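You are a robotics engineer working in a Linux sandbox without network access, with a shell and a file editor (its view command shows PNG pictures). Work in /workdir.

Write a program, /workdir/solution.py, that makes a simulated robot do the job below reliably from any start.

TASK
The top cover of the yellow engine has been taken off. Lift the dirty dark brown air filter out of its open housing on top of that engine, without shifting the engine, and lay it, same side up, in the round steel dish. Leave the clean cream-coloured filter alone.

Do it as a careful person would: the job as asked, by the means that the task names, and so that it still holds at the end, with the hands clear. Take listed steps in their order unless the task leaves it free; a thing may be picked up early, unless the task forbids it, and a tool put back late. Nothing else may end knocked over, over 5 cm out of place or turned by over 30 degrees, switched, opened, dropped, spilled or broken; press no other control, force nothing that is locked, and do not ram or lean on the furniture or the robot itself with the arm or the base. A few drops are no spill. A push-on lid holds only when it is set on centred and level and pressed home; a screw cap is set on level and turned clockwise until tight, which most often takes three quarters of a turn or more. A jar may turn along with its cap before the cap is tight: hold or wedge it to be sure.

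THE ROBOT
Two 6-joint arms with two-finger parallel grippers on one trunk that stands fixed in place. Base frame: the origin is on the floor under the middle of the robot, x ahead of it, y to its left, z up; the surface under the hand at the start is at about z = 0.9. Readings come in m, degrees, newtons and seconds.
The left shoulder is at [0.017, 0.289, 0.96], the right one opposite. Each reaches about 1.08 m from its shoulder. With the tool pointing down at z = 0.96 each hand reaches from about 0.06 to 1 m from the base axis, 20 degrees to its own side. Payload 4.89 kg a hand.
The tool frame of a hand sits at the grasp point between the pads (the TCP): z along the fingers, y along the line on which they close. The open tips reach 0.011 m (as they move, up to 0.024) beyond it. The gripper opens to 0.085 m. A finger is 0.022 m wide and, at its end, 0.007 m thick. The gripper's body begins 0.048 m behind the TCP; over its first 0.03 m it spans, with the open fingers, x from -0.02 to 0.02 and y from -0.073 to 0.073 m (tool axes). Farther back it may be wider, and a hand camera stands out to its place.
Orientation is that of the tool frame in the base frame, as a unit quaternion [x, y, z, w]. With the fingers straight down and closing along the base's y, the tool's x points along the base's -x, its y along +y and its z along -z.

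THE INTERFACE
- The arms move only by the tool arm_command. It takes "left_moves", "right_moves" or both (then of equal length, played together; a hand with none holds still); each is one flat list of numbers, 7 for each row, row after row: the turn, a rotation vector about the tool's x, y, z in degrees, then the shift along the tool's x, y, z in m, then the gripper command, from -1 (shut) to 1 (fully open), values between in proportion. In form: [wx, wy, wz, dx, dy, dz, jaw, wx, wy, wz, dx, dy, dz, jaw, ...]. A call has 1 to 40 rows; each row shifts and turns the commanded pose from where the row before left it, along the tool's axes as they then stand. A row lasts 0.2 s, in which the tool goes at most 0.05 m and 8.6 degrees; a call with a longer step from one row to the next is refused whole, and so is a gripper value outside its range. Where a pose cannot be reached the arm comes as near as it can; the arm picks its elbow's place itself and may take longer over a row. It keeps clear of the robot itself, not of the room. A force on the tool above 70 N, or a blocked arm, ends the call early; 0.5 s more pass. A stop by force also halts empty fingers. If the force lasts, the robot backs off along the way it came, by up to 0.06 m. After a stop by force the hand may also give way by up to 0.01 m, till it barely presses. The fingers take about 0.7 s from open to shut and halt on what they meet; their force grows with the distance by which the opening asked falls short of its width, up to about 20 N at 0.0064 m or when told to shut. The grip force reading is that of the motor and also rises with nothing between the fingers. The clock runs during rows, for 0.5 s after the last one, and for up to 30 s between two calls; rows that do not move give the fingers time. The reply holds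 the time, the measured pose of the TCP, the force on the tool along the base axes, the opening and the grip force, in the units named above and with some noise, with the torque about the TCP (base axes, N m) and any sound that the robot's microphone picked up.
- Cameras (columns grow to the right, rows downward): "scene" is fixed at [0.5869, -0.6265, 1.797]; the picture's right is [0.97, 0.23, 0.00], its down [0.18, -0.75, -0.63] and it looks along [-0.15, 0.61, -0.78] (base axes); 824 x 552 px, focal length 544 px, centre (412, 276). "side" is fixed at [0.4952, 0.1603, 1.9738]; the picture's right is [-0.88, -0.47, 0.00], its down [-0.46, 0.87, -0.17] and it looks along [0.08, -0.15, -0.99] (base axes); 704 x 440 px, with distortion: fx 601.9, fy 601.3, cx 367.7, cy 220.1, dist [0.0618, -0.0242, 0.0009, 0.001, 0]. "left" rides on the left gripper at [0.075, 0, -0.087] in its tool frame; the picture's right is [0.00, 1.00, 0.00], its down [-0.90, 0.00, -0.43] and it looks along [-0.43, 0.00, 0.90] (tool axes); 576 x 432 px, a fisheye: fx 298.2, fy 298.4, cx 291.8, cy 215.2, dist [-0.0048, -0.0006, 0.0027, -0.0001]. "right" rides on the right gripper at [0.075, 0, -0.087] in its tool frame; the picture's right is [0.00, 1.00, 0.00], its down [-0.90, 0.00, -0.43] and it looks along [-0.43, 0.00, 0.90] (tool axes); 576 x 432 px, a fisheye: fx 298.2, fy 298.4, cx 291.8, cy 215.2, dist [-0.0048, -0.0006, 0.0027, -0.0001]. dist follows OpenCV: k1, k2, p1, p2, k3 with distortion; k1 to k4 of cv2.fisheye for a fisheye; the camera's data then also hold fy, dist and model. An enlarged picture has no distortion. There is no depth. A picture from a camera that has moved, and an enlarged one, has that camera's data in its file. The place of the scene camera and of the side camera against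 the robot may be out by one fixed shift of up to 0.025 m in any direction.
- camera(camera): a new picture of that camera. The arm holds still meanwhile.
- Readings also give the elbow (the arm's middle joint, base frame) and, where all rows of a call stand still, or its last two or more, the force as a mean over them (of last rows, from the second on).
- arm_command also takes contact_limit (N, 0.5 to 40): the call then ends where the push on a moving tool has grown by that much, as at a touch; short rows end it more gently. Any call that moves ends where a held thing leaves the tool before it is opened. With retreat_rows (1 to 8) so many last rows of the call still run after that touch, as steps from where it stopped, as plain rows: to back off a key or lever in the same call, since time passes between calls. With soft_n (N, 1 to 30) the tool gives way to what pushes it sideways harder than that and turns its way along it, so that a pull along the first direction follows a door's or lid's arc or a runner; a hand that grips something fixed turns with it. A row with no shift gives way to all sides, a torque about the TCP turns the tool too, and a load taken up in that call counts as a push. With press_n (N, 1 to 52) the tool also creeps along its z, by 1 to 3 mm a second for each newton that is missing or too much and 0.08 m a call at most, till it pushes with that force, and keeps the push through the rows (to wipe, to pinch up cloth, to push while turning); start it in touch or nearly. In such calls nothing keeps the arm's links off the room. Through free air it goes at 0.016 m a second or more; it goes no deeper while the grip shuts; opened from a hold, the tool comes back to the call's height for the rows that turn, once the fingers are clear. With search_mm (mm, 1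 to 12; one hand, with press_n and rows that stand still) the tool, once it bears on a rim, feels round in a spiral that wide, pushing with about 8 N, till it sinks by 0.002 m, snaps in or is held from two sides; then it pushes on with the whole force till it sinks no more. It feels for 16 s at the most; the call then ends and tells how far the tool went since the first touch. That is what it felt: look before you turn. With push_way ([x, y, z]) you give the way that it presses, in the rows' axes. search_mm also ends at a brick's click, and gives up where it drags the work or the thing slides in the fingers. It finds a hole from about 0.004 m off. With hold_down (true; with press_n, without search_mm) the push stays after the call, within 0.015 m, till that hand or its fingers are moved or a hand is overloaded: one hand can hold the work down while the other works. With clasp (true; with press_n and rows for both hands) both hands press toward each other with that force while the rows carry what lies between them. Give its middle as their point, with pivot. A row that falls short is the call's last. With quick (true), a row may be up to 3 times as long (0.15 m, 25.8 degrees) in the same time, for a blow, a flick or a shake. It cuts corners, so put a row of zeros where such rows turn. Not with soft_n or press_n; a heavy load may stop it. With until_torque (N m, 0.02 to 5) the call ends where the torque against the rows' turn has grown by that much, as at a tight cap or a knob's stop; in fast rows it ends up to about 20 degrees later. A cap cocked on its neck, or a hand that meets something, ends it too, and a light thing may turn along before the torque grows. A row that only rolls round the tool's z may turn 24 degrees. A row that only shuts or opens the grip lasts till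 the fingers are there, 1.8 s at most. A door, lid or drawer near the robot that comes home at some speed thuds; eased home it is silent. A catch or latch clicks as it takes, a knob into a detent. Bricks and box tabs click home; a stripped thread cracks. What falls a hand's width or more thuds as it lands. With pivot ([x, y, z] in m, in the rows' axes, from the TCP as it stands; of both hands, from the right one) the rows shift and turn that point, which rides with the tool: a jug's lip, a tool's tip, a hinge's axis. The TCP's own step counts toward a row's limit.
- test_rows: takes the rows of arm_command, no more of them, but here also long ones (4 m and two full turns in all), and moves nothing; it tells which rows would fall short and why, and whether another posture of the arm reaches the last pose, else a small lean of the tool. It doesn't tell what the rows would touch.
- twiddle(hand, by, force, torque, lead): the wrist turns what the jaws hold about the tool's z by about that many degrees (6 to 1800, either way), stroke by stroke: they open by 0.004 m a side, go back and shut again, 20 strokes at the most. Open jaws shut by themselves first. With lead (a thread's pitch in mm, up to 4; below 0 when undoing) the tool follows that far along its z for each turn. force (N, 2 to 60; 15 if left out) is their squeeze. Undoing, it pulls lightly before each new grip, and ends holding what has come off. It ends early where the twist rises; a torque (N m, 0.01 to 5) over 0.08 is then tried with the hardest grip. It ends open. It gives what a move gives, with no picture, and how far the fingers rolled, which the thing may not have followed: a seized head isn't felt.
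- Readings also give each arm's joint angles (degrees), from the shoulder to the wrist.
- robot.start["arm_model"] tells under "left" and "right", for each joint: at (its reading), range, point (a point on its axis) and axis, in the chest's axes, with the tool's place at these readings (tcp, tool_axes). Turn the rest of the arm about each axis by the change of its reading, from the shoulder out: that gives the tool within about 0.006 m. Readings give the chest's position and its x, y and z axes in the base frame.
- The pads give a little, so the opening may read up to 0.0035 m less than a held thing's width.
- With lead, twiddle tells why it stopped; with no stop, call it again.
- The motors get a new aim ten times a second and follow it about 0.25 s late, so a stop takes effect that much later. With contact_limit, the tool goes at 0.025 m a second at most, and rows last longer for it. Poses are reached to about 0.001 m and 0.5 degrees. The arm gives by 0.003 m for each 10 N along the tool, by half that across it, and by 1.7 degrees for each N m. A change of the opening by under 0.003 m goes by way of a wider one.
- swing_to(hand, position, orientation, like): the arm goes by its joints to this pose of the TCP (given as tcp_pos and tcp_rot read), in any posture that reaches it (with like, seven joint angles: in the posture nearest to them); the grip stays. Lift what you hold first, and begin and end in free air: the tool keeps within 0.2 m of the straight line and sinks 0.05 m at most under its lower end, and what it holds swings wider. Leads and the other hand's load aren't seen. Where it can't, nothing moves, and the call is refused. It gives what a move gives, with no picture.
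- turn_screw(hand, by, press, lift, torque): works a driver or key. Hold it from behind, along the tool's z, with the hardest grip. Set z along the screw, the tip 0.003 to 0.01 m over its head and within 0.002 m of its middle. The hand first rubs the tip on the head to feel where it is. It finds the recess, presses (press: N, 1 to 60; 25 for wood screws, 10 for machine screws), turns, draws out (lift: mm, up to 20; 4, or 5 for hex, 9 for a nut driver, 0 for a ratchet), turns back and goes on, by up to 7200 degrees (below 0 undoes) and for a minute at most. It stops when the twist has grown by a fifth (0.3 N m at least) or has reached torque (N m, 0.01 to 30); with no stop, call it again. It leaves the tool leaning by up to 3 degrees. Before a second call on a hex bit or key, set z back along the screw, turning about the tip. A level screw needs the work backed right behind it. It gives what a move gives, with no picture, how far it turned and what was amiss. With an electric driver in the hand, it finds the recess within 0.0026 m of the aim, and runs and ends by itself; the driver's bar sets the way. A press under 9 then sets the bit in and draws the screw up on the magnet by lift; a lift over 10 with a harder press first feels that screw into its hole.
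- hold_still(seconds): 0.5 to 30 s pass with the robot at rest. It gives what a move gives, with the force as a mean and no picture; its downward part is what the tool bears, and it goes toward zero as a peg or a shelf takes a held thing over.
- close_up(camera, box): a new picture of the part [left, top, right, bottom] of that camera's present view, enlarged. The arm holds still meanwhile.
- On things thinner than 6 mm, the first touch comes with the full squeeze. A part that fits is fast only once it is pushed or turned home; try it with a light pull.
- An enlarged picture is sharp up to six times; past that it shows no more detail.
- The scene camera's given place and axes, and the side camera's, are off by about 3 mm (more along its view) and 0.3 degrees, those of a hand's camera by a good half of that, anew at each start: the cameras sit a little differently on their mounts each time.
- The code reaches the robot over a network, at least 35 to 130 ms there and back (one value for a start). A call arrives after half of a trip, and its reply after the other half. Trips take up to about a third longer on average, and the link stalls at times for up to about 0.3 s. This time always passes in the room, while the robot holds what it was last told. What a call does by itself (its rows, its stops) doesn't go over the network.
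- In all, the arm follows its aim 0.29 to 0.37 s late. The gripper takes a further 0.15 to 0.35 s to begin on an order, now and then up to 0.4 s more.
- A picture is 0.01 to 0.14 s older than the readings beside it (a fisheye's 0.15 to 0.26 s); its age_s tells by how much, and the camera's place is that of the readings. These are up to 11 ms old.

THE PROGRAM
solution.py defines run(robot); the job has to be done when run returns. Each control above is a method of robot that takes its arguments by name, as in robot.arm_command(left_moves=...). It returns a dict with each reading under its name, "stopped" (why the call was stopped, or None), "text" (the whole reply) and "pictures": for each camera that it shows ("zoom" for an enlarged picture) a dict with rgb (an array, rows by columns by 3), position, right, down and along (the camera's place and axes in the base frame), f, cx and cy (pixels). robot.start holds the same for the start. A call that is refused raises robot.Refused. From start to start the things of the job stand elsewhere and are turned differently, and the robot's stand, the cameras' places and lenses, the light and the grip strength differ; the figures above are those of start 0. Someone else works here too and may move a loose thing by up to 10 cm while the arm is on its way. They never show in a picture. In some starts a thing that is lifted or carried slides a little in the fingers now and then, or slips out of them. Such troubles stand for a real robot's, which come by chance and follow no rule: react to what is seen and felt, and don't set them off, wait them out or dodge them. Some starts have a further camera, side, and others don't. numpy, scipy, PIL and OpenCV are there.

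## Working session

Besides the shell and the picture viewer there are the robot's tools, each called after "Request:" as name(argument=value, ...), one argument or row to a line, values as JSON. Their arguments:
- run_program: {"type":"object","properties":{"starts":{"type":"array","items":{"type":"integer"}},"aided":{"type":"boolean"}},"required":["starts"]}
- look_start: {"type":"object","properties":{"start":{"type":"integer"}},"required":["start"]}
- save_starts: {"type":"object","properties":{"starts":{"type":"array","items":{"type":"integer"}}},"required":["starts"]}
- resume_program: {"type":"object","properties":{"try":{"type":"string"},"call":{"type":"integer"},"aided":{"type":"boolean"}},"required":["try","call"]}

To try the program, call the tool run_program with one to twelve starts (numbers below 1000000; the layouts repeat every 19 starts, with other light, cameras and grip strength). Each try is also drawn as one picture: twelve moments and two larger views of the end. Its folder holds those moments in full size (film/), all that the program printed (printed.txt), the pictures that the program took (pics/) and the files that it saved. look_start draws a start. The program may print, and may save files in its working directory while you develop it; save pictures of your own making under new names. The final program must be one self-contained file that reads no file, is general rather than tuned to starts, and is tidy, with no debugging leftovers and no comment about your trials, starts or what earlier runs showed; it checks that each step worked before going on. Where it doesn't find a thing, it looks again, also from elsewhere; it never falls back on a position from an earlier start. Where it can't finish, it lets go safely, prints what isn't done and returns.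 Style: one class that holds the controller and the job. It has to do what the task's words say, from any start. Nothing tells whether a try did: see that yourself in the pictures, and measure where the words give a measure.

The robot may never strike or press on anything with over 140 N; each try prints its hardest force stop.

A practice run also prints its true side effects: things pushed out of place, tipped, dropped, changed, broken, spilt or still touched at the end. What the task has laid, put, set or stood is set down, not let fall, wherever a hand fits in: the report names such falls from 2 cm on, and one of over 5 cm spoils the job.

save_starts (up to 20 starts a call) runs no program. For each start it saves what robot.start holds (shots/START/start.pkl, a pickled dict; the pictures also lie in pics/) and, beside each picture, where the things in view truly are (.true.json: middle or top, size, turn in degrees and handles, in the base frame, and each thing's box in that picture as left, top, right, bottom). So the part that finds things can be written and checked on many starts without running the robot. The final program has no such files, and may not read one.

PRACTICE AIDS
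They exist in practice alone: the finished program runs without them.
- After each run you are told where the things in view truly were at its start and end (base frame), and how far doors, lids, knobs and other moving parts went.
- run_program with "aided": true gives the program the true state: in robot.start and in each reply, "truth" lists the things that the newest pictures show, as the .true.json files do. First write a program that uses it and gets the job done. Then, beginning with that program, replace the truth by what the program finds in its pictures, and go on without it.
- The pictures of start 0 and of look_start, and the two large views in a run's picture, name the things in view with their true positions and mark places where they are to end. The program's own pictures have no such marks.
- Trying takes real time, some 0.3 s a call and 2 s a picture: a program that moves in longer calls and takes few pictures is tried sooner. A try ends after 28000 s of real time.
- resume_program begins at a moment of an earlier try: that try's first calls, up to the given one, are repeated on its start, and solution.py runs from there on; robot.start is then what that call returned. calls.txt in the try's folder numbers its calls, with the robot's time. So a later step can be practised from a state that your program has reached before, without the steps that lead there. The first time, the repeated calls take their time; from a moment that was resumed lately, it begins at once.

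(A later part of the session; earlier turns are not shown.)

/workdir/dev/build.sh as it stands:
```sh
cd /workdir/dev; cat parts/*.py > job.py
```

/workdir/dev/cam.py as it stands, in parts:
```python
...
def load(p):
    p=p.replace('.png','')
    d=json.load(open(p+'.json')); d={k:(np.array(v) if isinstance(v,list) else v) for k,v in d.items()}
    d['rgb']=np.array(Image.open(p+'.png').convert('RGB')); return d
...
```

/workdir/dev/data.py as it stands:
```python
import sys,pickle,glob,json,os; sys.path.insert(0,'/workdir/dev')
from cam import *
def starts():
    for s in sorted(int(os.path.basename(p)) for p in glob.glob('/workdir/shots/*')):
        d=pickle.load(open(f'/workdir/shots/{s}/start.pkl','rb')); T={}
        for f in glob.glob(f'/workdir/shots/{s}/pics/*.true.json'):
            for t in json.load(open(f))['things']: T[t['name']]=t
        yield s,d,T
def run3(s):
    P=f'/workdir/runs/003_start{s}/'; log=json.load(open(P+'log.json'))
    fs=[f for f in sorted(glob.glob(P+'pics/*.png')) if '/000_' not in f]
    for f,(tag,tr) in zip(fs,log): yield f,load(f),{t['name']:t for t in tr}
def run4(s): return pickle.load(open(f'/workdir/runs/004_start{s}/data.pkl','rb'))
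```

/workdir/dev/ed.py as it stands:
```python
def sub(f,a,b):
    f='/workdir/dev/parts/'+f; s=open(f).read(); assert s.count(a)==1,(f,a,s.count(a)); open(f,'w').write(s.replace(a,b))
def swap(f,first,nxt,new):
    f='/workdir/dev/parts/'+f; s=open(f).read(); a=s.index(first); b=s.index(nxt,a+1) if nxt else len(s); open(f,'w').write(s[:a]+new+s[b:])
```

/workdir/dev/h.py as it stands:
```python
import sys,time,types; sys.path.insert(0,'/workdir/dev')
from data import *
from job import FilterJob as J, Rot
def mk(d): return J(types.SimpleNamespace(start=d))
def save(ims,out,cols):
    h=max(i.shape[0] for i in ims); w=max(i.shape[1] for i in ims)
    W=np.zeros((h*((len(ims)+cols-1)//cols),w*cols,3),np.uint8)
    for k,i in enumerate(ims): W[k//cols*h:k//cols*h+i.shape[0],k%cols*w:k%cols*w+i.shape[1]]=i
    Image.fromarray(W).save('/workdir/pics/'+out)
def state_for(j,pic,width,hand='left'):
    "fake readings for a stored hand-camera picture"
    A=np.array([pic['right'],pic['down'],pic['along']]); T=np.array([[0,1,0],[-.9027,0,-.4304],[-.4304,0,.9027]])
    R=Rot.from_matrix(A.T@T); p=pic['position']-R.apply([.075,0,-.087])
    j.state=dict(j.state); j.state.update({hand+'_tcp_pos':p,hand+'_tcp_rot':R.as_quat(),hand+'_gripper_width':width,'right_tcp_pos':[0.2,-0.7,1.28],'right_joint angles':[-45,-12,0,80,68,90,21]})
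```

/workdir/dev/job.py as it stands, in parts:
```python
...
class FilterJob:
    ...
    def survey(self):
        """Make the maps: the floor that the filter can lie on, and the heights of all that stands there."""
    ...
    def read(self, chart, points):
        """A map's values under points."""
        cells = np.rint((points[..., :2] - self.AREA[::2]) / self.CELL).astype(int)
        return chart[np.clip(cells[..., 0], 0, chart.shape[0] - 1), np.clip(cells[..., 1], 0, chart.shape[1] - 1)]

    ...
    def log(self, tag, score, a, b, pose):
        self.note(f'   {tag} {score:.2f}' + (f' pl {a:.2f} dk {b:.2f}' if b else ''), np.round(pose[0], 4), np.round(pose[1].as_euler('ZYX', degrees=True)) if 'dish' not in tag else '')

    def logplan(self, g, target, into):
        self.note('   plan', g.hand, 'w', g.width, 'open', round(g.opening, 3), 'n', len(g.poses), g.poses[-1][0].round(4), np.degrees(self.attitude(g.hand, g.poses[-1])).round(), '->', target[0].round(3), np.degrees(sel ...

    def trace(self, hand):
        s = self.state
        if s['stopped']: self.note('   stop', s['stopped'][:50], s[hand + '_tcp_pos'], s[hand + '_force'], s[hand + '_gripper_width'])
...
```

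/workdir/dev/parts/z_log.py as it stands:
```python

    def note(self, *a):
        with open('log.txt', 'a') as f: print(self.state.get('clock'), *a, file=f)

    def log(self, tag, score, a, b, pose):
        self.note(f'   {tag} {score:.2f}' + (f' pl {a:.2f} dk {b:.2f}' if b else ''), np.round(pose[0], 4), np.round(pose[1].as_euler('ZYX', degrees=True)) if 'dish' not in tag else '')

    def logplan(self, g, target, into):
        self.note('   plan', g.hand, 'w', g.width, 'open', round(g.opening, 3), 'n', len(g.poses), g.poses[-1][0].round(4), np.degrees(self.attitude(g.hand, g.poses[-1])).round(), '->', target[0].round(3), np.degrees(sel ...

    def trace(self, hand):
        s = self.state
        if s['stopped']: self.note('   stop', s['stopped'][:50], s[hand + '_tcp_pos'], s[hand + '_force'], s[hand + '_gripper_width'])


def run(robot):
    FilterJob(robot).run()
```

Request:
run_program(
  starts=[1004,1079,1005,1031,1087,1058,41,1073],
)

```text
start 1004: the program ran to its end; ended at 39 s after 22 calls; force stops 0; side effects: none; picture: runs/020_start1004/film.png
truly, at the start (base frame, m): dirty air filter middle [0.757, 0.24, 1.081], turned -90.0 degrees; steel parts dish middle [0.454, -0.248, 0.921], turned 165.0 degrees; spray button middle [0.551, 0.317, 1.102], slid to -0.0 (shut 0.0, open 0.003); nylon door glide middle [0.63, -0.085, 0.916], turned -90.0 degrees; brass slug middle [0.569, 0.593, 0.914], turned -106.0 degrees; bent rail middle [0.613, -0.33, 0.91], turned to 18.0 degrees (shut -30.0, open 28.0); small washer middle [0.715, 0.452, 1.09], turned -90.0 degrees; pinched door track middle [0.615, -0.33, 0.908], turned -90.0 degrees; steel shim plate middle [0.711, 0.429, 1.087], turned -90.0 degrees; small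 washer middle [0.712, 0.431, 1.09], turned -90.0 degrees; large flat screwdriver middle [0.697, -0.153, 0.914], turned -86.0 degrees; penetrating oil spray middle [0.551, 0.317, 0.998], turned -28.0 degrees; flange nut middle [0.601, 0.74, 0.905], turned -90.0 degrees
truly, at the end (base frame, m): dirty air filter middle [0.454, -0.249, 0.924], turned -140.0 degrees; steel parts dish middle [0.454, -0.248, 0.921], turned 165.0 degrees; bent rail middle [0.613, -0.33, 0.91], turned to 18.0 degrees (shut -30.0, open 28.0); pinched door track middle [0.615, -0.33, 0.908], turned -90.0 degrees; nylon door glide middle [0.63, -0.085, 0.916], turned -90.0 degrees; air filter cover middle [0.42, -0.5, 0.927], turned -90.0 degrees; large flat screwdriver middle [0.697, -0.153, 0.914], turned -86.0 degrees; hammer middle [0.75, -0.449, 0.916], turned 82.0 degrees; bent rail middle [0.594, -0.71, 0.91], turned to -16.0 degrees (shut -30.0, open 28.0); spread door track middle [0.6, -0.71, 0.908], turned -90.0 degrees; new spark plug middle [0.843, -0.25, 0.91], turned -90.0 degrees; clean air filter middle [0.81, -0.07, 0.91], turned -85.0 degrees
truly, parts that move: spray button slides from 0 (shut) to 3 (open) mm: -0 at the start, -0 to -0 on the way, -0 at the end; bent rail turns from -30 (shut) to 28 (open) degrees: 18 at the start, -16 to 18 on the way, -16 at the end; flywheel turns from 0 (shut) to 360 (open) degrees: -0 at the start, -0 to -0 on the way, 0 at the end; bent rail turns from -30 (shut) to 28 (open) degrees: 18 at the start, 18 to 18 on the way, 18 at the end; bent rail turns from -30 (shut) to 28 (open) degrees: -16 at the start, -16 to -16 on the way, -16 at the end
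Done: the dirty filter lies in the dish, pleats up.

start 1079: the program ran to its end; ended at 41 s after 23 calls; force stops 0; side effects: none; picture: runs/020_start1079/film.png
truly, at the start (base frame, m): dirty air filter middle [0.807, 0.19, 1.081], turned -90.0 degrees; steel parts dish middle [0.509, -0.168, 0.921], turned -167.0 degrees
truly, at the end (base frame, m): dirty air filter middle [0.507, -0.168, 0.924], turned -140.0 degrees; steel parts dish middle [0.509, -0.168, 0.921], turned -167.0 degrees; nylon door glide middle [0.68, -0.135, 0.916], turned -90.0 degrees; large flat screwdriver middle [0.747, -0.203, 0.914], turned -86.0 degrees; bent rail middle [0.663, -0.38, 0.91], turned to 18.0 degrees (shut -30.0, open 28.0); pinched door track middle [0.665, -0.38, 0.908], turned -90.0 degrees; clean air filter middle [0.86, -0.12, 0.91], turned -85.0 degrees; hammer middle [0.8, -0.499, 0.916], turned 82.0 degrees; air filter cover middle [0.47, -0.55, 0.927], turned -90.0 degrees; new spark plug middle [0.893, -0.3, 0.91], turned -90.0 degrees
truly, parts that move: flywheel turns from 0 (shut) to 360 (open) degrees: -0 at the start, -0 to -0 on the way, 0 at the end; spray button slides from 0 (shut) to 3 (open) mm: -0 at the start, -0 to -0 on the way, -0 at the end; bent rail turns from -30 (shut) to 28 (open) degrees: 18 at the start, 18 to 18 on the way, 18 at the end
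Done: the dirty filter lies in the dish, pleats up.

start 1005: the program ran to its end; ended at 127 s after 67 calls; force stops 0; side effects: none; picture: runs/020_start1005/film.png
truly, at the start (base frame, m): dirty air filter middle [0.757, 0.14, 1.081], turned -90.0 degrees; steel parts dish middle [0.386, -0.188, 0.921], turned -45.0 degrees; spray button middle [0.551, 0.217, 1.102], slid to -0.0 (shut 0.0, open 0.003); penetrating oil spray middle [0.551, 0.217, 0.998], turned -28.0 degrees; small washer middle [0.712, 0.331, 1.09], turned -90.0 degrees; steel shim plate middle [0.711, 0.329, 1.087], turned -90.0 degrees; small washer middle [0.715, 0.352, 1.09], turned -90.0 degrees; yellow two-stroke engine middle [0.758, 0.186, 0.999], turned -90.0 degrees; nylon door glide middle [0.63, -0.185, 0.916], turned -90.0 degrees
truly, at the end (base frame, m): dirty air filter middle [0.387, -0.189, 0.924], turned -160.0 degrees; steel parts dish middle [0.386, -0.188, 0.921], turned -45.0 degrees; nylon door glide middle [0.63, -0.185, 0.916], turned -90.0 degrees; large flat screwdriver middle [0.697, -0.253, 0.914], turned -86.0 degrees; bent rail middle [0.613, -0.43, 0.91], turned to 18.0 degrees (shut -30.0, open 28.0); pinched door track middle [0.615, -0.43, 0.908], turned -90.0 degrees; air filter cover middle [0.42, -0.6, 0.927], turned -90.0 degrees; bent rail middle [0.594, -0.81, 0.91], turned to -16.0 degrees (shut -30.0, open 28.0); spread door track middle [0.6, -0.81, 0.908], turned -90.0 degrees
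truly, parts that move: spray button slides from 0 (shut) to 3 (open) mm: -0 at the start, -0 to -0 on the way, -0 at the end; bent rail turns from -30 (shut) to 28 (open) degrees: -16 at the start, -16 to -16 on the way, -16 at the end; flywheel turns from 0 (shut) to 360 (open) degrees: -0 at the start, -0 to -0 on the way, 0 at the end; bent rail turns from -30 (shut) to 28 (open) degrees: 18 at the start, 18 to 18 on the way, 18 at the end; bent rail turns from -30 (shut) to 28 (open) degrees: -16 at the start, -16 to -16 on the way, -16 at the end
Looking again: the filter slipped out of the fingers
Looking again: the filter slipped out of the fingers
Done: the dirty filter lies in the dish, pleats up.

start 1031: the program ran to its end; ended at 114 s after 72 calls; force stops 0; side effects: none; picture: runs/020_start1031/film.png
truly, at the start (base frame, m): dirty air filter middle [0.757, 0.19, 1.081], turned -90.0 degrees; steel parts dish middle [0.381, -0.045, 0.921], turned -149.0 degrees; spray button middle [0.551, 0.267, 1.102], slid to -0.0 (shut 0.0, open 0.003); penetrating oil spray middle [0.551, 0.267, 0.998], turned -28.0 degrees; small washer middle [0.712, 0.381, 1.09], turned -90.0 degrees; steel shim plate middle [0.711, 0.379, 1.087], turned -90.0 degrees; small washer middle [0.715, 0.402, 1.09], turned -90.0 degrees; yellow two-stroke engine middle [0.758, 0.236, 0.999], turned -90.0 degrees; timber block middle [0.769, 0.34, 0.954], turned -90.0 degrees; brass slug middle [0.569, 0.543, 0.914], turned -106.0 degrees; engine side cover middle [0.684, 0.511, 0.919], turned -15.0 degrees; nylon door glide middle [0.63, -0.135, 0.916], turned -90.0 degrees
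truly, at the end (base frame, m): dirty air filter middle [0.384, -0.046, 0.924], turned -140.0 degrees; steel parts dish middle [0.381, -0.045, 0.921], turned -149.0 degrees; nylon door glide middle [0.63, -0.135, 0.916], turned -90.0 degrees; spray button middle [0.551, 0.267, 1.102], slid to -0.0 (shut 0.0, open 0.003); large flat screwdriver middle [0.697, -0.203, 0.914], turned -86.0 degrees; penetrating oil spray middle [0.551, 0.267, 0.998], turned -28.0 degrees; air filter cover middle [0.42, -0.55, 0.927], turned -90.0 degrees; bent rail middle [0.594, -0.76, 0.91], turned to -16.0 degrees (shut -30.0, open 28.0); spread door track middle [0.6, -0.76, 0.908], turned -90.0 degrees; bent rail middle [0.613, -0.38, 0.91], turned to 18.0 degrees (shut -30.0, open 28.0); pinched door track middle [0.615, -0.38, 0.908], turned -90.0 degrees
truly, parts that move: spray button slides from 0 (shut) to 3 (open) mm: -0 at the start, -0 to -0 on the way, -0 at the end; bent rail turns from -30 (shut) to 28 (open) degrees: -16 at the start, -16 to -16 on the way, -16 at the end; flywheel turns from 0 (shut) to 360 (open) degrees: -0 at the start, -0 to -0 on the way, -0 at the end; bent rail turns from -30 (shut) to 28 (open) degrees: 18 at the start, 18 to 18 on the way, 18 at the end; bent rail turns from -30 (shut) to 28 (open) degrees: -16 at the start, -16 to -16 on the way, -16 at the end
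Looking again: the filter isn't where it was
Looking again: the fingers met something on their way round the filter
Looking again: the filter slipped out of the fingers
Done: the dirty filter lies in the dish, pleats up.

start 1087: the program ran to its end; ended at 38 s after 23 calls; force stops 0; side effects: none; picture: runs/020_start1087/film.png
truly, at the start (base frame, m): dirty air filter middle [0.757, 0.19, 1.081], turned -90.0 degrees; steel parts dish middle [0.544, 0.044, 0.921], turned 51.0 degrees; spray button middle [0.551, 0.267, 1.102], slid to -0.0 (shut 0.0, open 0.003); penetrating oil spray middle [0.551, 0.267, 0.998], turned -28.0 degrees; small washer middle [0.712, 0.381, 1.09], turned -90.0 degrees; steel shim plate middle [0.711, 0.379, 1.087], turned -90.0 degrees; small washer middle [0.715, 0.402, 1.09], turned -90.0 degrees; nylon door glide middle [0.63, -0.135, 0.916], turned -90.0 degrees; brass slug middle [0.569, 0.543, 0.914], turned -106.0 degrees; yellow two-stroke engine middle [0.758, 0.236, 0.999], turned -90.0 degrees; timber block middle [0.769, 0.34, 0.954], turned -90.0 degrees; engine side cover middle [0.684, 0.511, 0.919], turned -15.0 degrees
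truly, at the end (base frame, m): dirty air filter middle [0.541, 0.042, 0.924], turned -120.0 degrees; steel parts dish middle [0.544, 0.044, 0.921], turned 51.0 degrees; nylon door glide middle [0.63, -0.135, 0.916], turned -90.0 degrees; spray button middle [0.551, 0.267, 1.102], slid to -0.0 (shut 0.0, open 0.003); large flat screwdriver middle [0.697, -0.202, 0.914], turned -86.0 degrees; penetrating oil spray middle [0.551, 0.267, 0.998], turned -28.0 degrees; yellow two-stroke engine middle [0.758, 0.236, 0.999], turned -90.0 degrees; flywheel middle [0.831, 0.17, 0.98], turned to 0.0 degrees (shut 0.0, open 360.0); clean air filter middle [0.81, -0.12, 0.91], turned -85.0 degrees; air filter cover middle [0.42, -0.55, 0.927], turned -90.0 degrees; bottle cap middle [0.94, -0.09, 1.085], turned -90.0 degrees; small washer middle [0.712, 0.381, 1.09], turned -90.0 degrees; steel shim plate middle [0.711, 0.379, 1.087], turned -90.0 degrees; fuel mix bottle middle [0.94, -0.09, 0.995], turned -90.0 degrees; bent rail middle [0.594, -0.76, 0.91], turned to -16.0 degrees (shut -30.0, open 28.0); timber block middle [0.769, 0.34, 0.954], turned -90.0 degrees
truly, parts that move: spray button slides from 0 (shut) to 3 (open) mm: -0 at the start, -0 to -0 on the way, -0 at the end; bent rail turns from -30 (shut) to 28 (open) degrees: -16 at the start, -16 to 18 on the way, -16 at the end; flywheel turns from 0 (shut) to 360 (open) degrees: -0 at the start, -0 to -0 on the way, 0 at the end
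Done: the dirty filter lies in the dish, pleats up.

start 1058: the program ran to its end; ended at 41 s after 22 calls; force stops 0; side effects: none; picture: runs/020_start1058/film.png
truly, at the start (base frame, m): dirty air filter middle [0.807, 0.19, 1.081], turned -90.0 degrees; steel parts dish middle [0.454, -0.187, 0.921], turned -99.0 degrees; brass slug middle [0.619, 0.543, 0.914], turned -106.0 degrees; spray button middle [0.601, 0.266, 1.102], slid to -0.0 (shut 0.0, open 0.003); flange nut middle [0.651, 0.69, 0.905], turned -90.0 degrees
truly, at the end (base frame, m): dirty air filter middle [0.452, -0.188, 0.924], turned -140.0 degrees; steel parts dish middle [0.454, -0.187, 0.921], turned -99.0 degrees; nylon door glide middle [0.68, -0.135, 0.916], turned -90.0 degrees; bent rail middle [0.663, -0.38, 0.91], turned to 18.0 degrees (shut -30.0, open 28.0); pinched door track middle [0.665, -0.38, 0.908], turned -90.0 degrees; large flat screwdriver middle [0.747, -0.203, 0.914], turned -86.0 degrees; air filter cover middle [0.47, -0.55, 0.927], turned -90.0 degrees; bent rail middle [0.644, -0.76, 0.91], turned to -16.0 degrees (shut -30.0, open 28.0)
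truly, parts that move: spray button slides from 0 (shut) to 3 (open) mm: -0 at the start, -0 to -0 on the way, -0 at the end; bent rail turns from -30 (shut) to 28 (open) degrees: -16 at the start, -16 to -16 on the way, -16 at the end; flywheel turns from 0 (shut) to 360 (open) degrees: -0 at the start, -0 to -0 on the way, 0 at the end; bent rail turns from -30 (shut) to 28 (open) degrees: 18 at the start, 18 to 18 on the way, 18 at the end; bent rail turns from -30 (shut) to 28 (open) degrees: -16 at the start, -16 to -16 on the way, -16 at the end
Done: the dirty filter lies in the dish, pleats up.

start 41: the program ran to its end; ended at 92 s after 54 calls; force stops 0; side effects: none; picture: runs/020_start41/film.png
truly, at the start (base frame, m): dirty air filter middle [0.707, 0.19, 1.081], turned -90.0 degrees; steel parts dish middle [0.33, 0.003, 0.921], turned -61.0 degrees; spray button middle [0.501, 0.267, 1.102], slid to -0.0 (shut 0.0, open 0.003); nylon door glide middle [0.58, -0.135, 0.916], turned -90.0 degrees; penetrating oil spray middle [0.501, 0.267, 0.998], turned -28.0 degrees; small washer middle [0.662, 0.381, 1.09], turned -90.0 degrees; steel shim plate middle [0.661, 0.379, 1.087], turned -90.0 degrees; small washer middle [0.665, 0.402, 1.09], turned -90.0 degrees; large flat screwdriver middle [0.647, -0.203, 0.914], turned -86.0 degrees
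truly, at the end (base frame, m): dirty air filter middle [0.328, 0.004, 0.924], turned -60.0 degrees; steel parts dish middle [0.33, 0.003, 0.921], turned -61.0 degrees; spray button middle [0.501, 0.267, 1.102], slid to -0.0 (shut 0.0, open 0.003); penetrating oil spray middle [0.501, 0.267, 0.998], turned -28.0 degrees; nylon door glide middle [0.58, -0.135, 0.916], turned -90.0 degrees; large flat screwdriver middle [0.647, -0.203, 0.914], turned -86.0 degrees; air filter cover middle [0.37, -0.55, 0.927], turned -90.0 degrees; bent rail middle [0.544, -0.76, 0.91], turned to -16.0 degrees (shut -30.0, open 28.0); spread door track middle [0.55, -0.76, 0.908], turned -90.0 degrees; yellow two-stroke engine middle [0.708, 0.236, 0.999], turned -90.0 degrees
truly, parts that move: spray button slides from 0 (shut) to 3 (open) mm: -0 at the start, -0 to -0 on the way, -0 at the end; bent rail turns from -30 (shut) to 28 (open) degrees: -16 at the start, -16 to -16 on the way, -16 at the end; flywheel turns from 0 (shut) to 360 (open) degrees: -0 at the start, -0 to -0 on the way, -0 at the end
Looking again: the filter isn't where it was
Looking again: the filter slipped out of the fingers
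Done: the dirty filter lies in the dish, pleats up.

start 1073: the program ran to its end; ended at 39 s after 23 calls; force stops 0; side effects: none; picture: runs/020_start1073/film.png
truly, at the start (base frame, m): dirty air filter middle [0.757, 0.14, 1.081], turned -90.0 degrees; steel parts dish middle [0.433, -0.09, 0.921], turned 153.0 degrees; spray button middle [0.551, 0.217, 1.102], slid to -0.0 (shut 0.0, open 0.003); penetrating oil spray middle [0.551, 0.217, 0.998], turned -28.0 degrees; small washer middle [0.712, 0.331, 1.09], turned -90.0 degrees; steel shim plate middle [0.711, 0.329, 1.087], turned -90.0 degrees; small washer middle [0.715, 0.352, 1.09], turned -90.0 degrees; nylon door glide middle [0.63, -0.185, 0.916], turned -90.0 degrees; large flat screwdriver middle [0.697, -0.253, 0.914], turned -86.0 degrees; yellow two-stroke engine middle [0.758, 0.186, 0.999], turned -90.0 degrees
truly, at the end (base frame, m): dirty air filter middle [0.435, -0.089, 0.924], turned -141.0 degrees; steel parts dish middle [0.433, -0.09, 0.921], turned 153.0 degrees; nylon door glide middle [0.63, -0.185, 0.916], turned -90.0 degrees; large flat screwdriver middle [0.697, -0.253, 0.914], turned -86.0 degrees; spray button middle [0.551, 0.217, 1.102], slid to -0.0 (shut 0.0, open 0.003); penetrating oil spray middle [0.551, 0.217, 0.998], turned -28.0 degrees; air filter cover middle [0.42, -0.6, 0.927], turned -90.0 degrees; bent rail middle [0.613, -0.43, 0.91], turned to 18.0 degrees (shut -30.0, open 28.0); clean air filter middle [0.81, -0.17, 0.91], turned -85.0 degrees; pinched door track middle [0.615, -0.43, 0.908], turned -90.0 degrees; yellow two-stroke engine middle [0.758, 0.186, 0.999], turned -90.0 degrees; bent rail middle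 [0.594, -0.81, 0.91], turned to -16.0 degrees (shut -30.0, open 28.0); spread door track middle [0.6, -0.81, 0.908], turned -90.0 degrees
truly, parts that move: spray button slides from 0 (shut) to 3 (open) mm: -0 at the start, -0 to -0 on the way, -0 at the end; bent rail turns from -30 (shut) to 28 (open) degrees: -16 at the start, -16 to -16 on the way, -16 at the end; flywheel turns from 0 (shut) to 360 (open) degrees: -0 at the start, -0 to -0 on the way, -0 at the end; bent rail turns from -30 (shut) to 28 (open) degrees: 18 at the start, 18 to 18 on the way, 18 at the end; bent rail turns from -30 (shut) to 28 (open) degrees: -16 at the start, -16 to -16 on the way, -16 at the end
Done: the dirty filter lies in the dish, pleats up.
```

```bash
cd /workdir/runs; for s in 1005 1031 41; do echo == $s; cut -c1-170 020_start$s/log.txt | grep -v "dish again"; done; cat 020_start1005/calls.txt | cut -c1-150 | head -24
```

```text
== 1005
0.0    dish 0.83 [ 0.3871 -0.1876  0.9   ] 
9.8    housing 1.11 [0.7528 0.1472 0.9   ] [90.  0.  0.]
9.8    flat 0.77 pl 0.56 dk -1.48 [0.7549 0.1392 1.081 ] [90.  0.  0.]
9.8    plan left w 0.064 open 0.085 n 1 [0.7549 0.1392 1.0963] [ 0. -0. 22.] -> [ 0.387 -0.188  0.939] [  0.  -0. -88.] dish
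14.6    flat 0.72 pl 0.43 dk -1.33 [0.7555 0.1393 1.081 ] [90.  0.  0.]
30.8    stop stopped in row 9 (left hand): the force on the too [0.3884, -0.1885, 0.9554] [0.2, 0.2, 8.0] 0.0474
31.6    stop stopped in row 1 (left hand): the force on the too [0.3882, -0.1882, 0.9578] [-1.0, 0.3, 4.8] 0.0004
31.6 AGAIN the filter slipped out of the fingers
32.7    stop stopped in row 1 (left hand): the held thing left  [0.3883, -0.1885, 0.9667] [-0.3, -0.3, 0.9] 0.0004
61.4    any 0.57 pl 0.36 dk -1.10 [ 0.3915 -0.1953  0.9205] [-59.  -5.   5.]
61.4    settle 0.49 [ 0.3926 -0.195   0.924 ] [-60.   0.   0.]
61.4    plan left w 0.064 open 0.085 n 1 [ 0.3901 -0.1906  0.9393] [  0.   0. -88.] -> [ 0.389 -0.186  0.939] [ 0.  0. 12.] dish
82.4    stop stopped in row 21 (left hand): the held thing left [0.388, -0.1883, 1.0749] [-0.5, 1.0, 1.4] 0.0
82.4 AGAIN the filter slipped out of the fingers
93.4    any 0.63 pl 0.22 dk -1.37 [ 0.3909 -0.1875  0.9192] [5. 7. 3.]
93.4    settle 0.52 [ 0.3901 -0.1866  0.924 ] [6. 0. 0.]
93.4    plan left w 0.064 open 0.085 n 1 [ 0.3954 -0.1893  0.9389] [ 12.   1. -23.] -> [ 0.388 -0.191  0.939] [11.  4. -8.] dish
117.8    stop stopped in row 12 (left hand): the force on the to [0.387, -0.1906, 0.9392] [-0.3, -1.0, 1.5] 0.0641
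118.9    stop stopped in row 3 (left hand): the force on the too [0.3871, -0.1905, 0.9392] [-0.6, -1.0, 0.3] 0.0641
123.9    flat 0.58 pl 0.21 dk -1.35 [ 0.3867 -0.1861  0.924 ] [20.  0.  0.]
== 1031
0.0    dish 0.90 [ 0.3808 -0.0482  0.9   ] 
11.2    housing 1.09 [0.7563 0.1986 0.9   ] [91.  0.  0.]
11.2    flat 0.80 pl 0.45 dk -1.16 [0.7564 0.1884 1.081 ] [90.  0.  0.]
11.2    plan left w 0.064 open 0.085 n 1 [0.7564 0.1884 1.0963] [ 0. -0. 19.] -> [ 0.381 -0.048  0.939] [ 0. -0. 26.] dish
15.3    flat 0.21 pl 0.08 dk -0.03 [0.7408 0.1954 1.081 ] [90.  0.  0.]
15.3 AGAIN the filter isn't where it was
18.9    flat 0.74 pl 0.28 dk -1.20 [0.7465 0.2591 1.081 ] [75.  0.  0.]
18.9    plan left w 0.064 open 0.085 n 3 [0.7422 0.2426 1.0963] [ 0. -0.  0.] -> [ 0.381 -0.048  0.939] [ 0. -0. 26.] dish
21.7    flat 0.65 pl 0.33 dk -1.35 [0.7474 0.2604 1.081 ] [74.  0.  0.]
27.3    stop stopped in row 1 (left hand): the force on the too [0.7418, 0.2422, 1.1001] [0.6, -0.3, 0.2] 0.0853
28.4    stop stopped in row 1 (left hand): the force on the too [0.7418, 0.2425, 1.1005] [-0.3, -0.6, 1.3] 0.0853
28.4 AGAIN the fingers met something on their way round the filter
31.3    flat 0.80 pl 0.27 dk -1.20 [0.7449 0.252  1.081 ] [76.  0.  0.]
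31.3    plan left w 0.064 open 0.08 n 3 [0.7437 0.2472 1.0963] [ 0. -0. -0.] -> [ 0.381 -0.048  0.939] [ 0. -0. 26.] dish
34.6    flat 0.58 pl 0.32 dk -1.30 [0.7464 0.2526 1.081 ] [79.  0.  0.]
51.2    stop stopped in row 9 (left hand): the force on the too [0.3811, -0.0486, 0.9541] [-0.9, -1.4, 2.8] 0.053
52.0    stop stopped in row 1 (left hand): the force on the too [0.3816, -0.0483, 0.9581] [-0.6, -0.9, 1.7] 0.0112
52.0 AGAIN the filter slipped out of the fingers
82.5    any 0.61 pl 0.27 dk -1.11 [ 0.3817 -0.0584  0.9239] [-122.    0.    2.]
82.5    settle 0.60 [ 0.3819 -0.0585  0.924 ] [-122.    0.    0.]
82.5    plan left w 0.064 open 0.085 n 3 [ 0.3877 -0.0492  0.9393] [ 0. -0. 24.] -> [ 0.384 -0.046  0.939] [-0. -0.  5.] dish
107.3    stop stopped in row 12 (left hand): the force on the to [0.3842, -0.0458, 0.9397] [-0.9, -0.9, 0.5] 0.0642
108.3    stop stopped in row 2 (left hand): the force on the too [0.3842, -0.046, 0.9397] [-0.2, -1.0, 1.2] 0.0642
111.1    flat 0.46 pl 0.45 dk -1.53 [ 0.3867 -0.0456  0.924 ] [37.  0.  0.]
== 41
0.0    dish 0.56 [0.3299 0.0037 0.9   ] 
10.9    housing 1.23 [0.7061 0.1981 0.9   ] [90.  0.  0.]
10.9    flat 0.77 pl 0.43 dk -1.05 [0.7054 0.1896 1.081 ] [90.  0.  0.]
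10.9    plan left w 0.064 open 0.085 n 1 [0.7054 0.1896 1.0963] [ 0. -0. 20.] -> [0.33  0.004 0.939] [  0.  -0. -93.] dish
14.8    flat 0.74 pl 0.58 dk -1.49 [0.7056 0.1972 1.081 ] [90.  0.  0.]
14.8 AGAIN the filter isn't where it was
18.2    flat 0.80 pl 0.42 dk -1.25 [0.6998 0.255  1.081 ] [90.  0.  0.]
18.2    plan left w 0.064 open 0.08 n 3 [0.6998 0.244  1.0963] [ 0. -0. 15.] -> [0.33  0.004 0.939] [  0.  -0. -93.] dish
20.7    flat 0.72 pl 0.42 dk -1.29 [0.6997 0.2548 1.081 ] [90.  0.  0.]
34.1    stop stopped in row 17 (left hand): the held thing left [0.4328, 0.0707, 1.0253] [0.3, -0.1, -0.5] 0.0
34.1 AGAIN the filter slipped out of the fingers
55.7    any 0.71 pl 0.27 dk -1.00 [0.5055 0.1157 0.9101] [14. -0. -3.]
55.7    settle 0.71 [0.5056 0.1158 0.91  ] [14.  0.  0.]
55.7    plan left w 0.064 open 0.085 n 1 [0.506  0.1142 0.9252] [  6.   1. 138.] -> [0.331 0.004 0.939] [ -3.   5. -93.] dish
85.8    stop stopped in row 10 (left hand): the force on the to [0.3307, 0.0045, 0.945] [0.4, -0.1, 2.3] 0.0641
86.8    stop stopped in row 2 (left hand): the force on the too [0.3307, 0.0043, 0.9452] [0.0, 0.3, 1.3] 0.0641
89.5    flat 0.46 pl 0.35 dk -1.34 [0.3272 0.0037 0.924 ] [121.   0.   0.]
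1 6.4 s arm_command
2 9.8 s arm_command
3 9.9 s camera
4 11.3 s camera
5 11.9 s camera
6 12.4 s close_up
7 14.6 s arm_command
8 14.7 s close_up
9 17.6 s arm_command
10 19.2 s arm_command
11 20.2 s arm_command
12 22.4 s arm_command
13 27.8 s arm_command
14 27.9 s camera
15 30.8 s arm_command
16 31.6 s arm_command
17 32.7 s arm_command
18 37.1 s arm_command
19 37.2 s camera
20 40.0 s arm_command
21 40.1 s camera
22 42.5 s arm_command
23 42.6 s camera
24 46.1 s arm_command
```

View /workdir/runs/020_start1005/film.png

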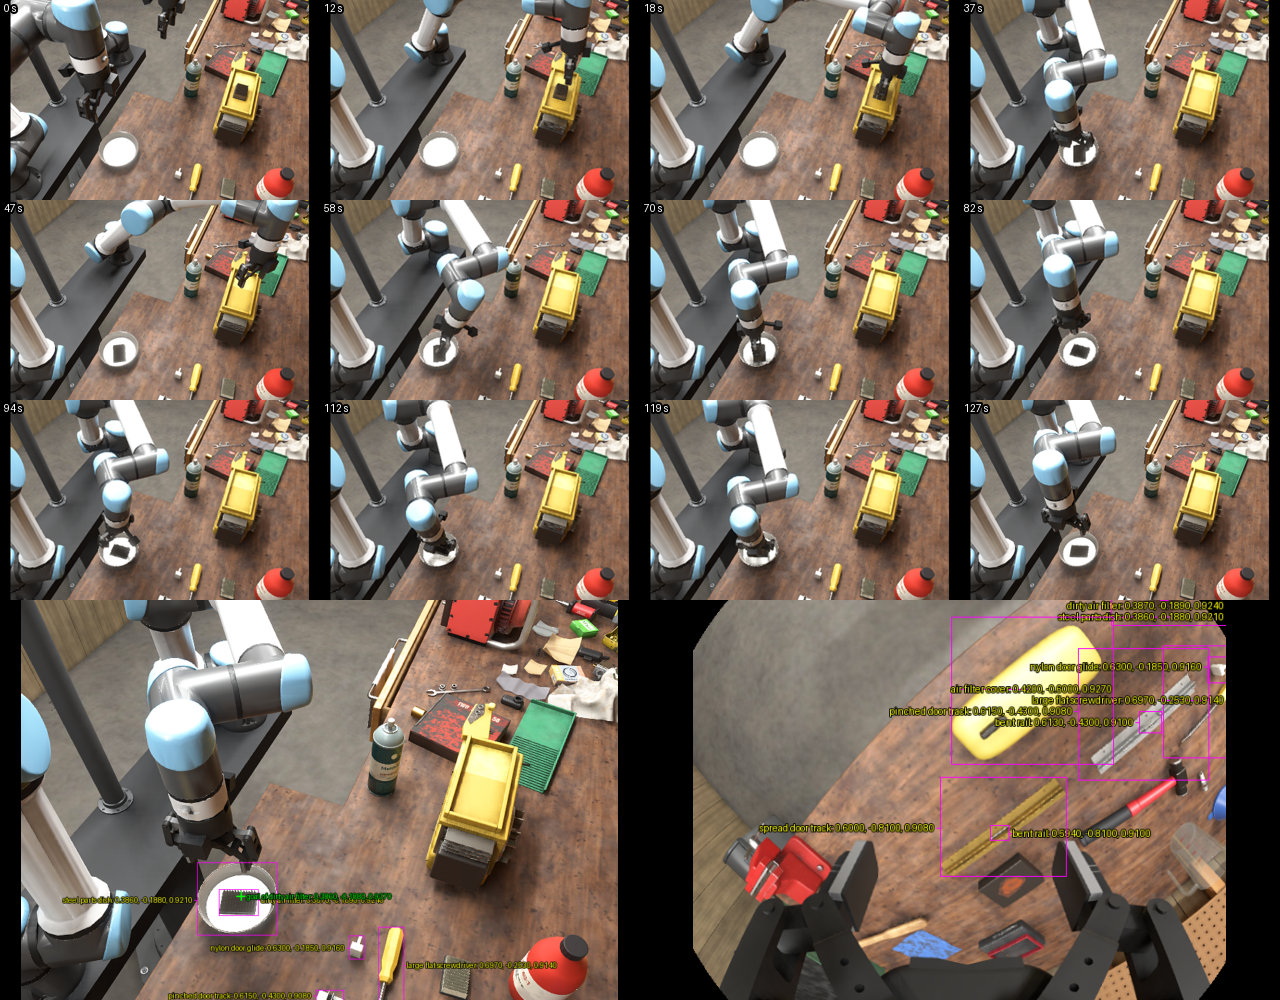

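```bash
cd /workdir/dev; ls ../runs/020_start1031/pics | grep png | tr '\n' ' '; ls ../runs/020_start1004/pics | grep png | tr '\n' ' '; grep -n "camera" ../runs/020_start1031/calls.txt | head -12 | tr '\n' ' '; python3 - <<'E'
from h import *
ims=[]
for f in ('020_start1004/pics/014_left','020_start1005/pics/014_left','020_start1058/pics/014_left'):
    try: ims.append(cv2.resize(load('/workdir/runs/'+f)['rgb'][130:400,150:430],None,fx=1.5,fy=1.5))
    except Exception as e: print(e)
fs=sorted(glob.glob('/workdir/runs/020_start1031/pics/*left.png'))
for f in fs:
    p=load(f)
    if abs(p['position'][2]-1.072)<.004: print(f); ims.append(cv2.resize(p['rgb'][130:400,150:430],None,fx=1.5,fy=1.5))
save(ims[:4],'m9.png',4)
E
```

```text
000_left.png 000_right.png 000_scene.png 000_side.png 004_left.png 005_left.png 006_left.png 008_zoom.png 010_zoom.png 012_left.png 015_left.png 016_zoom.png 018_zoom.png 027_left.png 028_left.png 029_zoom.png 031_zoom.png 041_left.png 047_left.png 050_left.png 052_left.png 055_left.png 056_scene.png 059_left.png 060_zoom.png 063_left.png 064_zoom.png 067_left.png 068_zoom.png 079_left.png 085_left.png 086_left.png 087_zoom.png 000_left.png 000_right.png 000_scene.png 000_side.png 004_left.png 005_left.png 007_left.png 008_zoom.png 010_zoom.png 018_left.png 024_left.png 025_left.png 026_zoom.png 3:3 11.3 s camera 4:4 12.6 s camera 5:5 13.2 s camera 10:10 16.8 s camera 12:12 19.0 s camera 22:22 31.4 s camera 23:23 32.0 s camera 34:34 48.5 s camera 39:39 54.7 s camera 41:41 57.2 s camera 43:43 59.8 s camera 45:45 62.8 s camera [Errno 2] No such file or directory: '/workdir/runs/020_start1004/pics/014_left.json'
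[Errno 2] No such file or directory: '/workdir/runs/020_start1005/pics/014_left.json'
[Errno 2] No such file or directory: '/workdir/runs/020_start1058/pics/014_left.json'
/workdir/runs/020_start1031/pics/041_left.png
/workdir/runs/020_start1031/pics/052_left.png
/workdir/runs/020_start1031/pics/079_left.png
/workdir/runs/020_start1031/pics/085_left.png
/workdir/runs/020_start1031/pics/086_left.png
```

View /workdir/pics/m9.png

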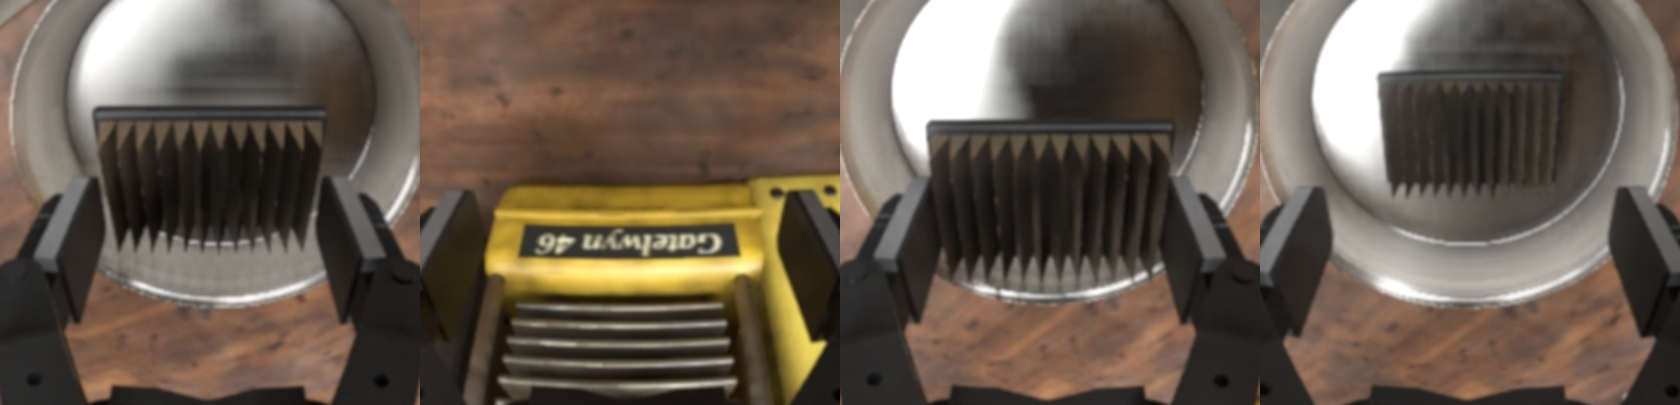

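```bash
cd /workdir/runs; python3 - <<'E'
import glob,re
out=[]
for f in sorted(glob.glob('*/log.txt')):
    L=open(f).read().split('\n'); tgt=None; seen=False
    for l in L:
        m=re.search(r'plan .*-> \[\s*(\S+)\s+(\S+)\s+(\S+?)\s*\]',l)
        if m: tgt=[float(x) for x in m.groups()]; seen=False; continue
        m=re.search(r'stop (.*?) \[(\S+), (\S+), (\S+)\] .* (\S+)$',l)
        if m and tgt and not seen:
            p=[float(x) for x in m.groups()[1:4]]
            if 'force on' in l and abs(p[0]-tgt[0])<.012 and abs(p[1]-tgt[1])<.012 and float(m.group(5))<.08:
                out.append((round((p[2]-tgt[2])*1000),f.split('/')[0],float(m.group(5)))); seen=True
print(len(out), sorted(o[0] for o in out)); print([o for o in out if o[0]>3])
E
cd ../dev; cat harness.py
```

```text
48 [-4, -3, -1, -1, -1, 0, 0, 0, 0, 0, 0, 0, 0, 0, 0, 0, 0, 0, 0, 1, 1, 1, 1, 1, 1, 1, 1, 1, 1, 1, 1, 1, 2, 2, 2, 2, 3, 3, 4, 4, 5, 6, 7, 9, 11, 15, 16, 17]
[(4, '008_start25', 0.0641), (17, '009_start27', 0.0439), (4, '009_start28', 0.0703), (7, '009_start31', 0.0699), (9, '009_start32', 0.064), (5, '013_start41', 0.0642), (16, '020_start1005', 0.0474), (15, '020_start1031', 0.053), (11, '020_start1058', 0.0642), (6, '020_start41', 0.0641)]


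SALT, LOW, HIGH = %SALT%, %LOW%, %HIGH%
class Dropper:
    """Robot wrapper that opens the fingers once in the first carry."""
    def __init__(s, robot):
        s.r, s.start, s.Refused, s.job, s.dropped, s.last = robot, robot.start, robot.Refused, None, False, None
        s.u = np.random.default_rng(SALT + int(robot.start['pictures']['scene']['rgb'].sum()) % 100000).uniform(LOW, HIGH)
    dish = None
    def seen(s, reply, what='pic'):
        for t in reply.get('truth') or []:
            if 'dirty' in t['name']:
                now = (t['centre'], t.get('yaw'), t.get('tilt'))
                if what != 'pic' and s.job.held: continue
                if now != s.last and not s.job.held: s.job.note('   TRUE', *now)
                s.last = now
            if 'dish' in t['name']:
                c = np.array(t['centre'])
                if s.dish is not None and np.linalg.norm(c - s.dish) > 0.003:
                    h = s.job.hand; s.job.note('   DISHMOVE', s.dish, c, 'in', what, 'tcp', reply.get(h + '_tcp_pos'), reply.get(h + '_gripper_width'))
                s.dish = c
        return reply
    def camera(s, **k): return s.seen(s.r.camera(**k))
    def close_up(s, **k): return s.seen(s.r.close_up(**k))
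    def arm_command(s, **k):
        j = s.job
        if j.held and not s.dropped and 'contact_limit' not in k and len(k[j.hand + '_moves']) > 7:
            rows = np.reshape(k[j.hand + '_moves'], (-1, 7)); n = len(rows); at = int(s.u * n)
            rows = np.vstack([rows, np.tile([0, 0, 0, 0, 0, 0, -1.0], (10, 1))])[:at + 10]
            rows[at:at + 3, 6] = 0.85
            k[j.hand + '_moves'] = rows.ravel().tolist(); s.dropped = True
            j.note('DROP at row', at, 'of', n); cv2.imwrite('map.png', np.dstack([j.vacant * 255, (j.heights[0] - 0.9) * 1200, 0 * j.floor]).clip(0, 255).astype(np.uint8)[::-1, ::-1])
        return s.seen(s.r.arm_command(**k), [(a, len(b) // 7 if 'moves' in a else b) for a, b in k.items()])
def run(robot):
    d = Dropper(robot); d.job = FilterJob(d); d.job.run()
```

```bash
cd /workdir/dev; python3 - <<'E'
from ed import *
sub('z_log.py','''    def logplan(self, g, target, into):
''','''    def logplan(self, g, target, into):
        import pickle
        keep = {k: v for k, v in self.state.items() if k not in ('pictures', 'text')}
        pickle.dump(dict(solid=np.packbits(self.solid), dish=self.dish, housing=self.housing, state=keep, grasp=g, target=target), open(f"plan{self.state['clock']:.0f}.pkl", 'wb'))
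''')
E
sh build.sh; cp job.py ../solution.py
```

```text
(no output)
```

Request:
run_program(
  starts=[1005],
)

```text
start 1005: the program ran to its end; ended at 94 s after 52 calls; force stops 0; side effects: none; picture: runs/021_start1005/film.png
truly, at the start (base frame, m): dirty air filter middle [0.757, 0.14, 1.081], turned -90.0 degrees; steel parts dish middle [0.386, -0.188, 0.921], turned -45.0 degrees; spray button middle [0.551, 0.217, 1.102], slid to -0.0 (shut 0.0, open 0.003); penetrating oil spray middle [0.551, 0.217, 0.998], turned -28.0 degrees; small washer middle [0.712, 0.331, 1.09], turned -90.0 degrees; steel shim plate middle [0.711, 0.329, 1.087], turned -90.0 degrees; small washer middle [0.715, 0.352, 1.09], turned -90.0 degrees; yellow two-stroke engine middle [0.758, 0.186, 0.999], turned -90.0 degrees; nylon door glide middle [0.63, -0.185, 0.916], turned -90.0 degrees
truly, at the end (base frame, m): dirty air filter middle [0.385, -0.192, 0.924], turned 120.0 degrees; steel parts dish middle [0.386, -0.188, 0.921], turned -45.0 degrees; nylon door glide middle [0.63, -0.185, 0.916], turned -90.0 degrees; large flat screwdriver middle [0.697, -0.253, 0.914], turned -86.0 degrees; bent rail middle [0.613, -0.43, 0.91], turned to 18.0 degrees (shut -30.0, open 28.0); air filter cover middle [0.42, -0.6, 0.927], turned -90.0 degrees; pinched door track middle [0.615, -0.43, 0.908], turned -90.0 degrees; bent rail middle [0.594, -0.81, 0.91], turned to -16.0 degrees (shut -30.0, open 28.0); spray button middle [0.551, 0.217, 1.102], slid to -0.0 (shut 0.0, open 0.003); spread door track middle [0.6, -0.81, 0.908], turned -90.0 degrees; penetrating oil spray middle [0.551, 0.217, 0.998], turned -28.0 degrees
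truly, parts that move: spray button slides from 0 (shut) to 3 (open) mm: -0 at the start, -0 to -0 on the way, -0 at the end; bent rail turns from -30 (shut) to 28 (open) degrees: -16 at the start, -16 to -16 on the way, -16 at the end; flywheel turns from 0 (shut) to 360 (open) degrees: -0 at the start, -0 to -0 on the way, 0 at the end; bent rail turns from -30 (shut) to 28 (open) degrees: 18 at the start, 18 to 18 on the way, 18 at the end; bent rail turns from -30 (shut) to 28 (open) degrees: -16 at the start, -16 to -16 on the way, -16 at the end
Looking again: the filter slipped out of the fingers
Done: the dirty filter lies in the dish, pleats up.
```

```bash
cd /workdir/dev; cut -c1-150 ../runs/021_start1005/log.txt | grep -v "dish again"; ls ../runs/021_start1005; cat > t21.py <<'E'
from h import *
def restore(s,f):
    d=pickle.load(open(f'/workdir/shots/{s}/start.pkl','rb')); j=mk(d); D=pickle.load(open(f,'rb'))
    j.solid=np.unpackbits(D['solid'])[:j.solid.size].reshape(j.solid.shape).astype(bool); j.dish=D['dish']; j.housing=D['housing']; j.state=D['state']; j.hand=D['grasp'].hand; j.survey()
    return j,D
def chart(j): return np.dstack([j.vacant*120,(j.heights[0]-0.9)*1200,(j.heights[0]>0.905)*150]).clip(0,255).astype(np.uint8)[::-1,::-1]
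if __name__=='__main__':
    ims=[]
    for f in sorted(glob.glob('/workdir/runs/021_start1005/plan*.pkl')):
        j,D=restore(1005,f); ims.append(chart(j))
    save(ims,'m9.png',2)
E
python3 t21.py
```

```text
0.0    dish 0.83 [ 0.3871 -0.1876  0.9   ] 
9.8    housing 1.12 [0.7531 0.1468 0.9   ] [90.  0.  0.]
9.8    flat 0.74 pl 0.56 dk -1.42 [0.7547 0.1395 1.081 ] [90.  0.  0.]
9.8    plan left w 0.064 open 0.085 n 1 [0.7547 0.1395 1.0963] [ 0. -0. 22.] -> [ 0.387 -0.188  0.939] [  0.  -0. -88.] dish
15.0    flat 0.71 pl 0.45 dk -1.35 [0.7554 0.139  1.081 ] [90.  0.  0.]
31.3    stop stopped in row 9 (left hand): the force on the too [0.3882, -0.188, 0.9555] [-1.6, 1.0, 5.6] 0.0451
32.1    stop stopped in row 1 (left hand): the force on the too [0.3884, -0.188, 0.9581] [-0.2, -0.1, 3.1] 0.0221
32.1 AGAIN the filter slipped out of the fingers
63.3    any 0.64 pl 0.33 dk -1.17 [ 0.3823 -0.1764  0.9194] [120.   0.   5.]
63.3    settle 0.52 [ 0.3836 -0.1769  0.924 ] [121.   0.   0.]
63.3    plan left w 0.064 open 0.08 n 3 [ 0.3862 -0.1812  0.9393] [  0.  -0. -88.] -> [ 0.386 -0.189  0.939] [  0.  -0. -88.] dish
86.7    stop stopped in row 12 (left hand): the force on the to [0.3873, -0.1902, 0.9395] [0.7, 0.2, 0.8] 0.0638
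87.8    stop stopped in row 2 (left hand): the force on the too [0.3871, -0.19, 0.9395] [-0.7, 0.5, 1.6] 0.0638
90.8    flat 0.38 pl 0.31 dk -1.34 [ 0.387  -0.1906  0.924 ] [120.   0.   0.]
calls.txt
film
film.png
log.txt
pics
plan10.pkl
plan63.pkl
printed.txt
solution.py
```

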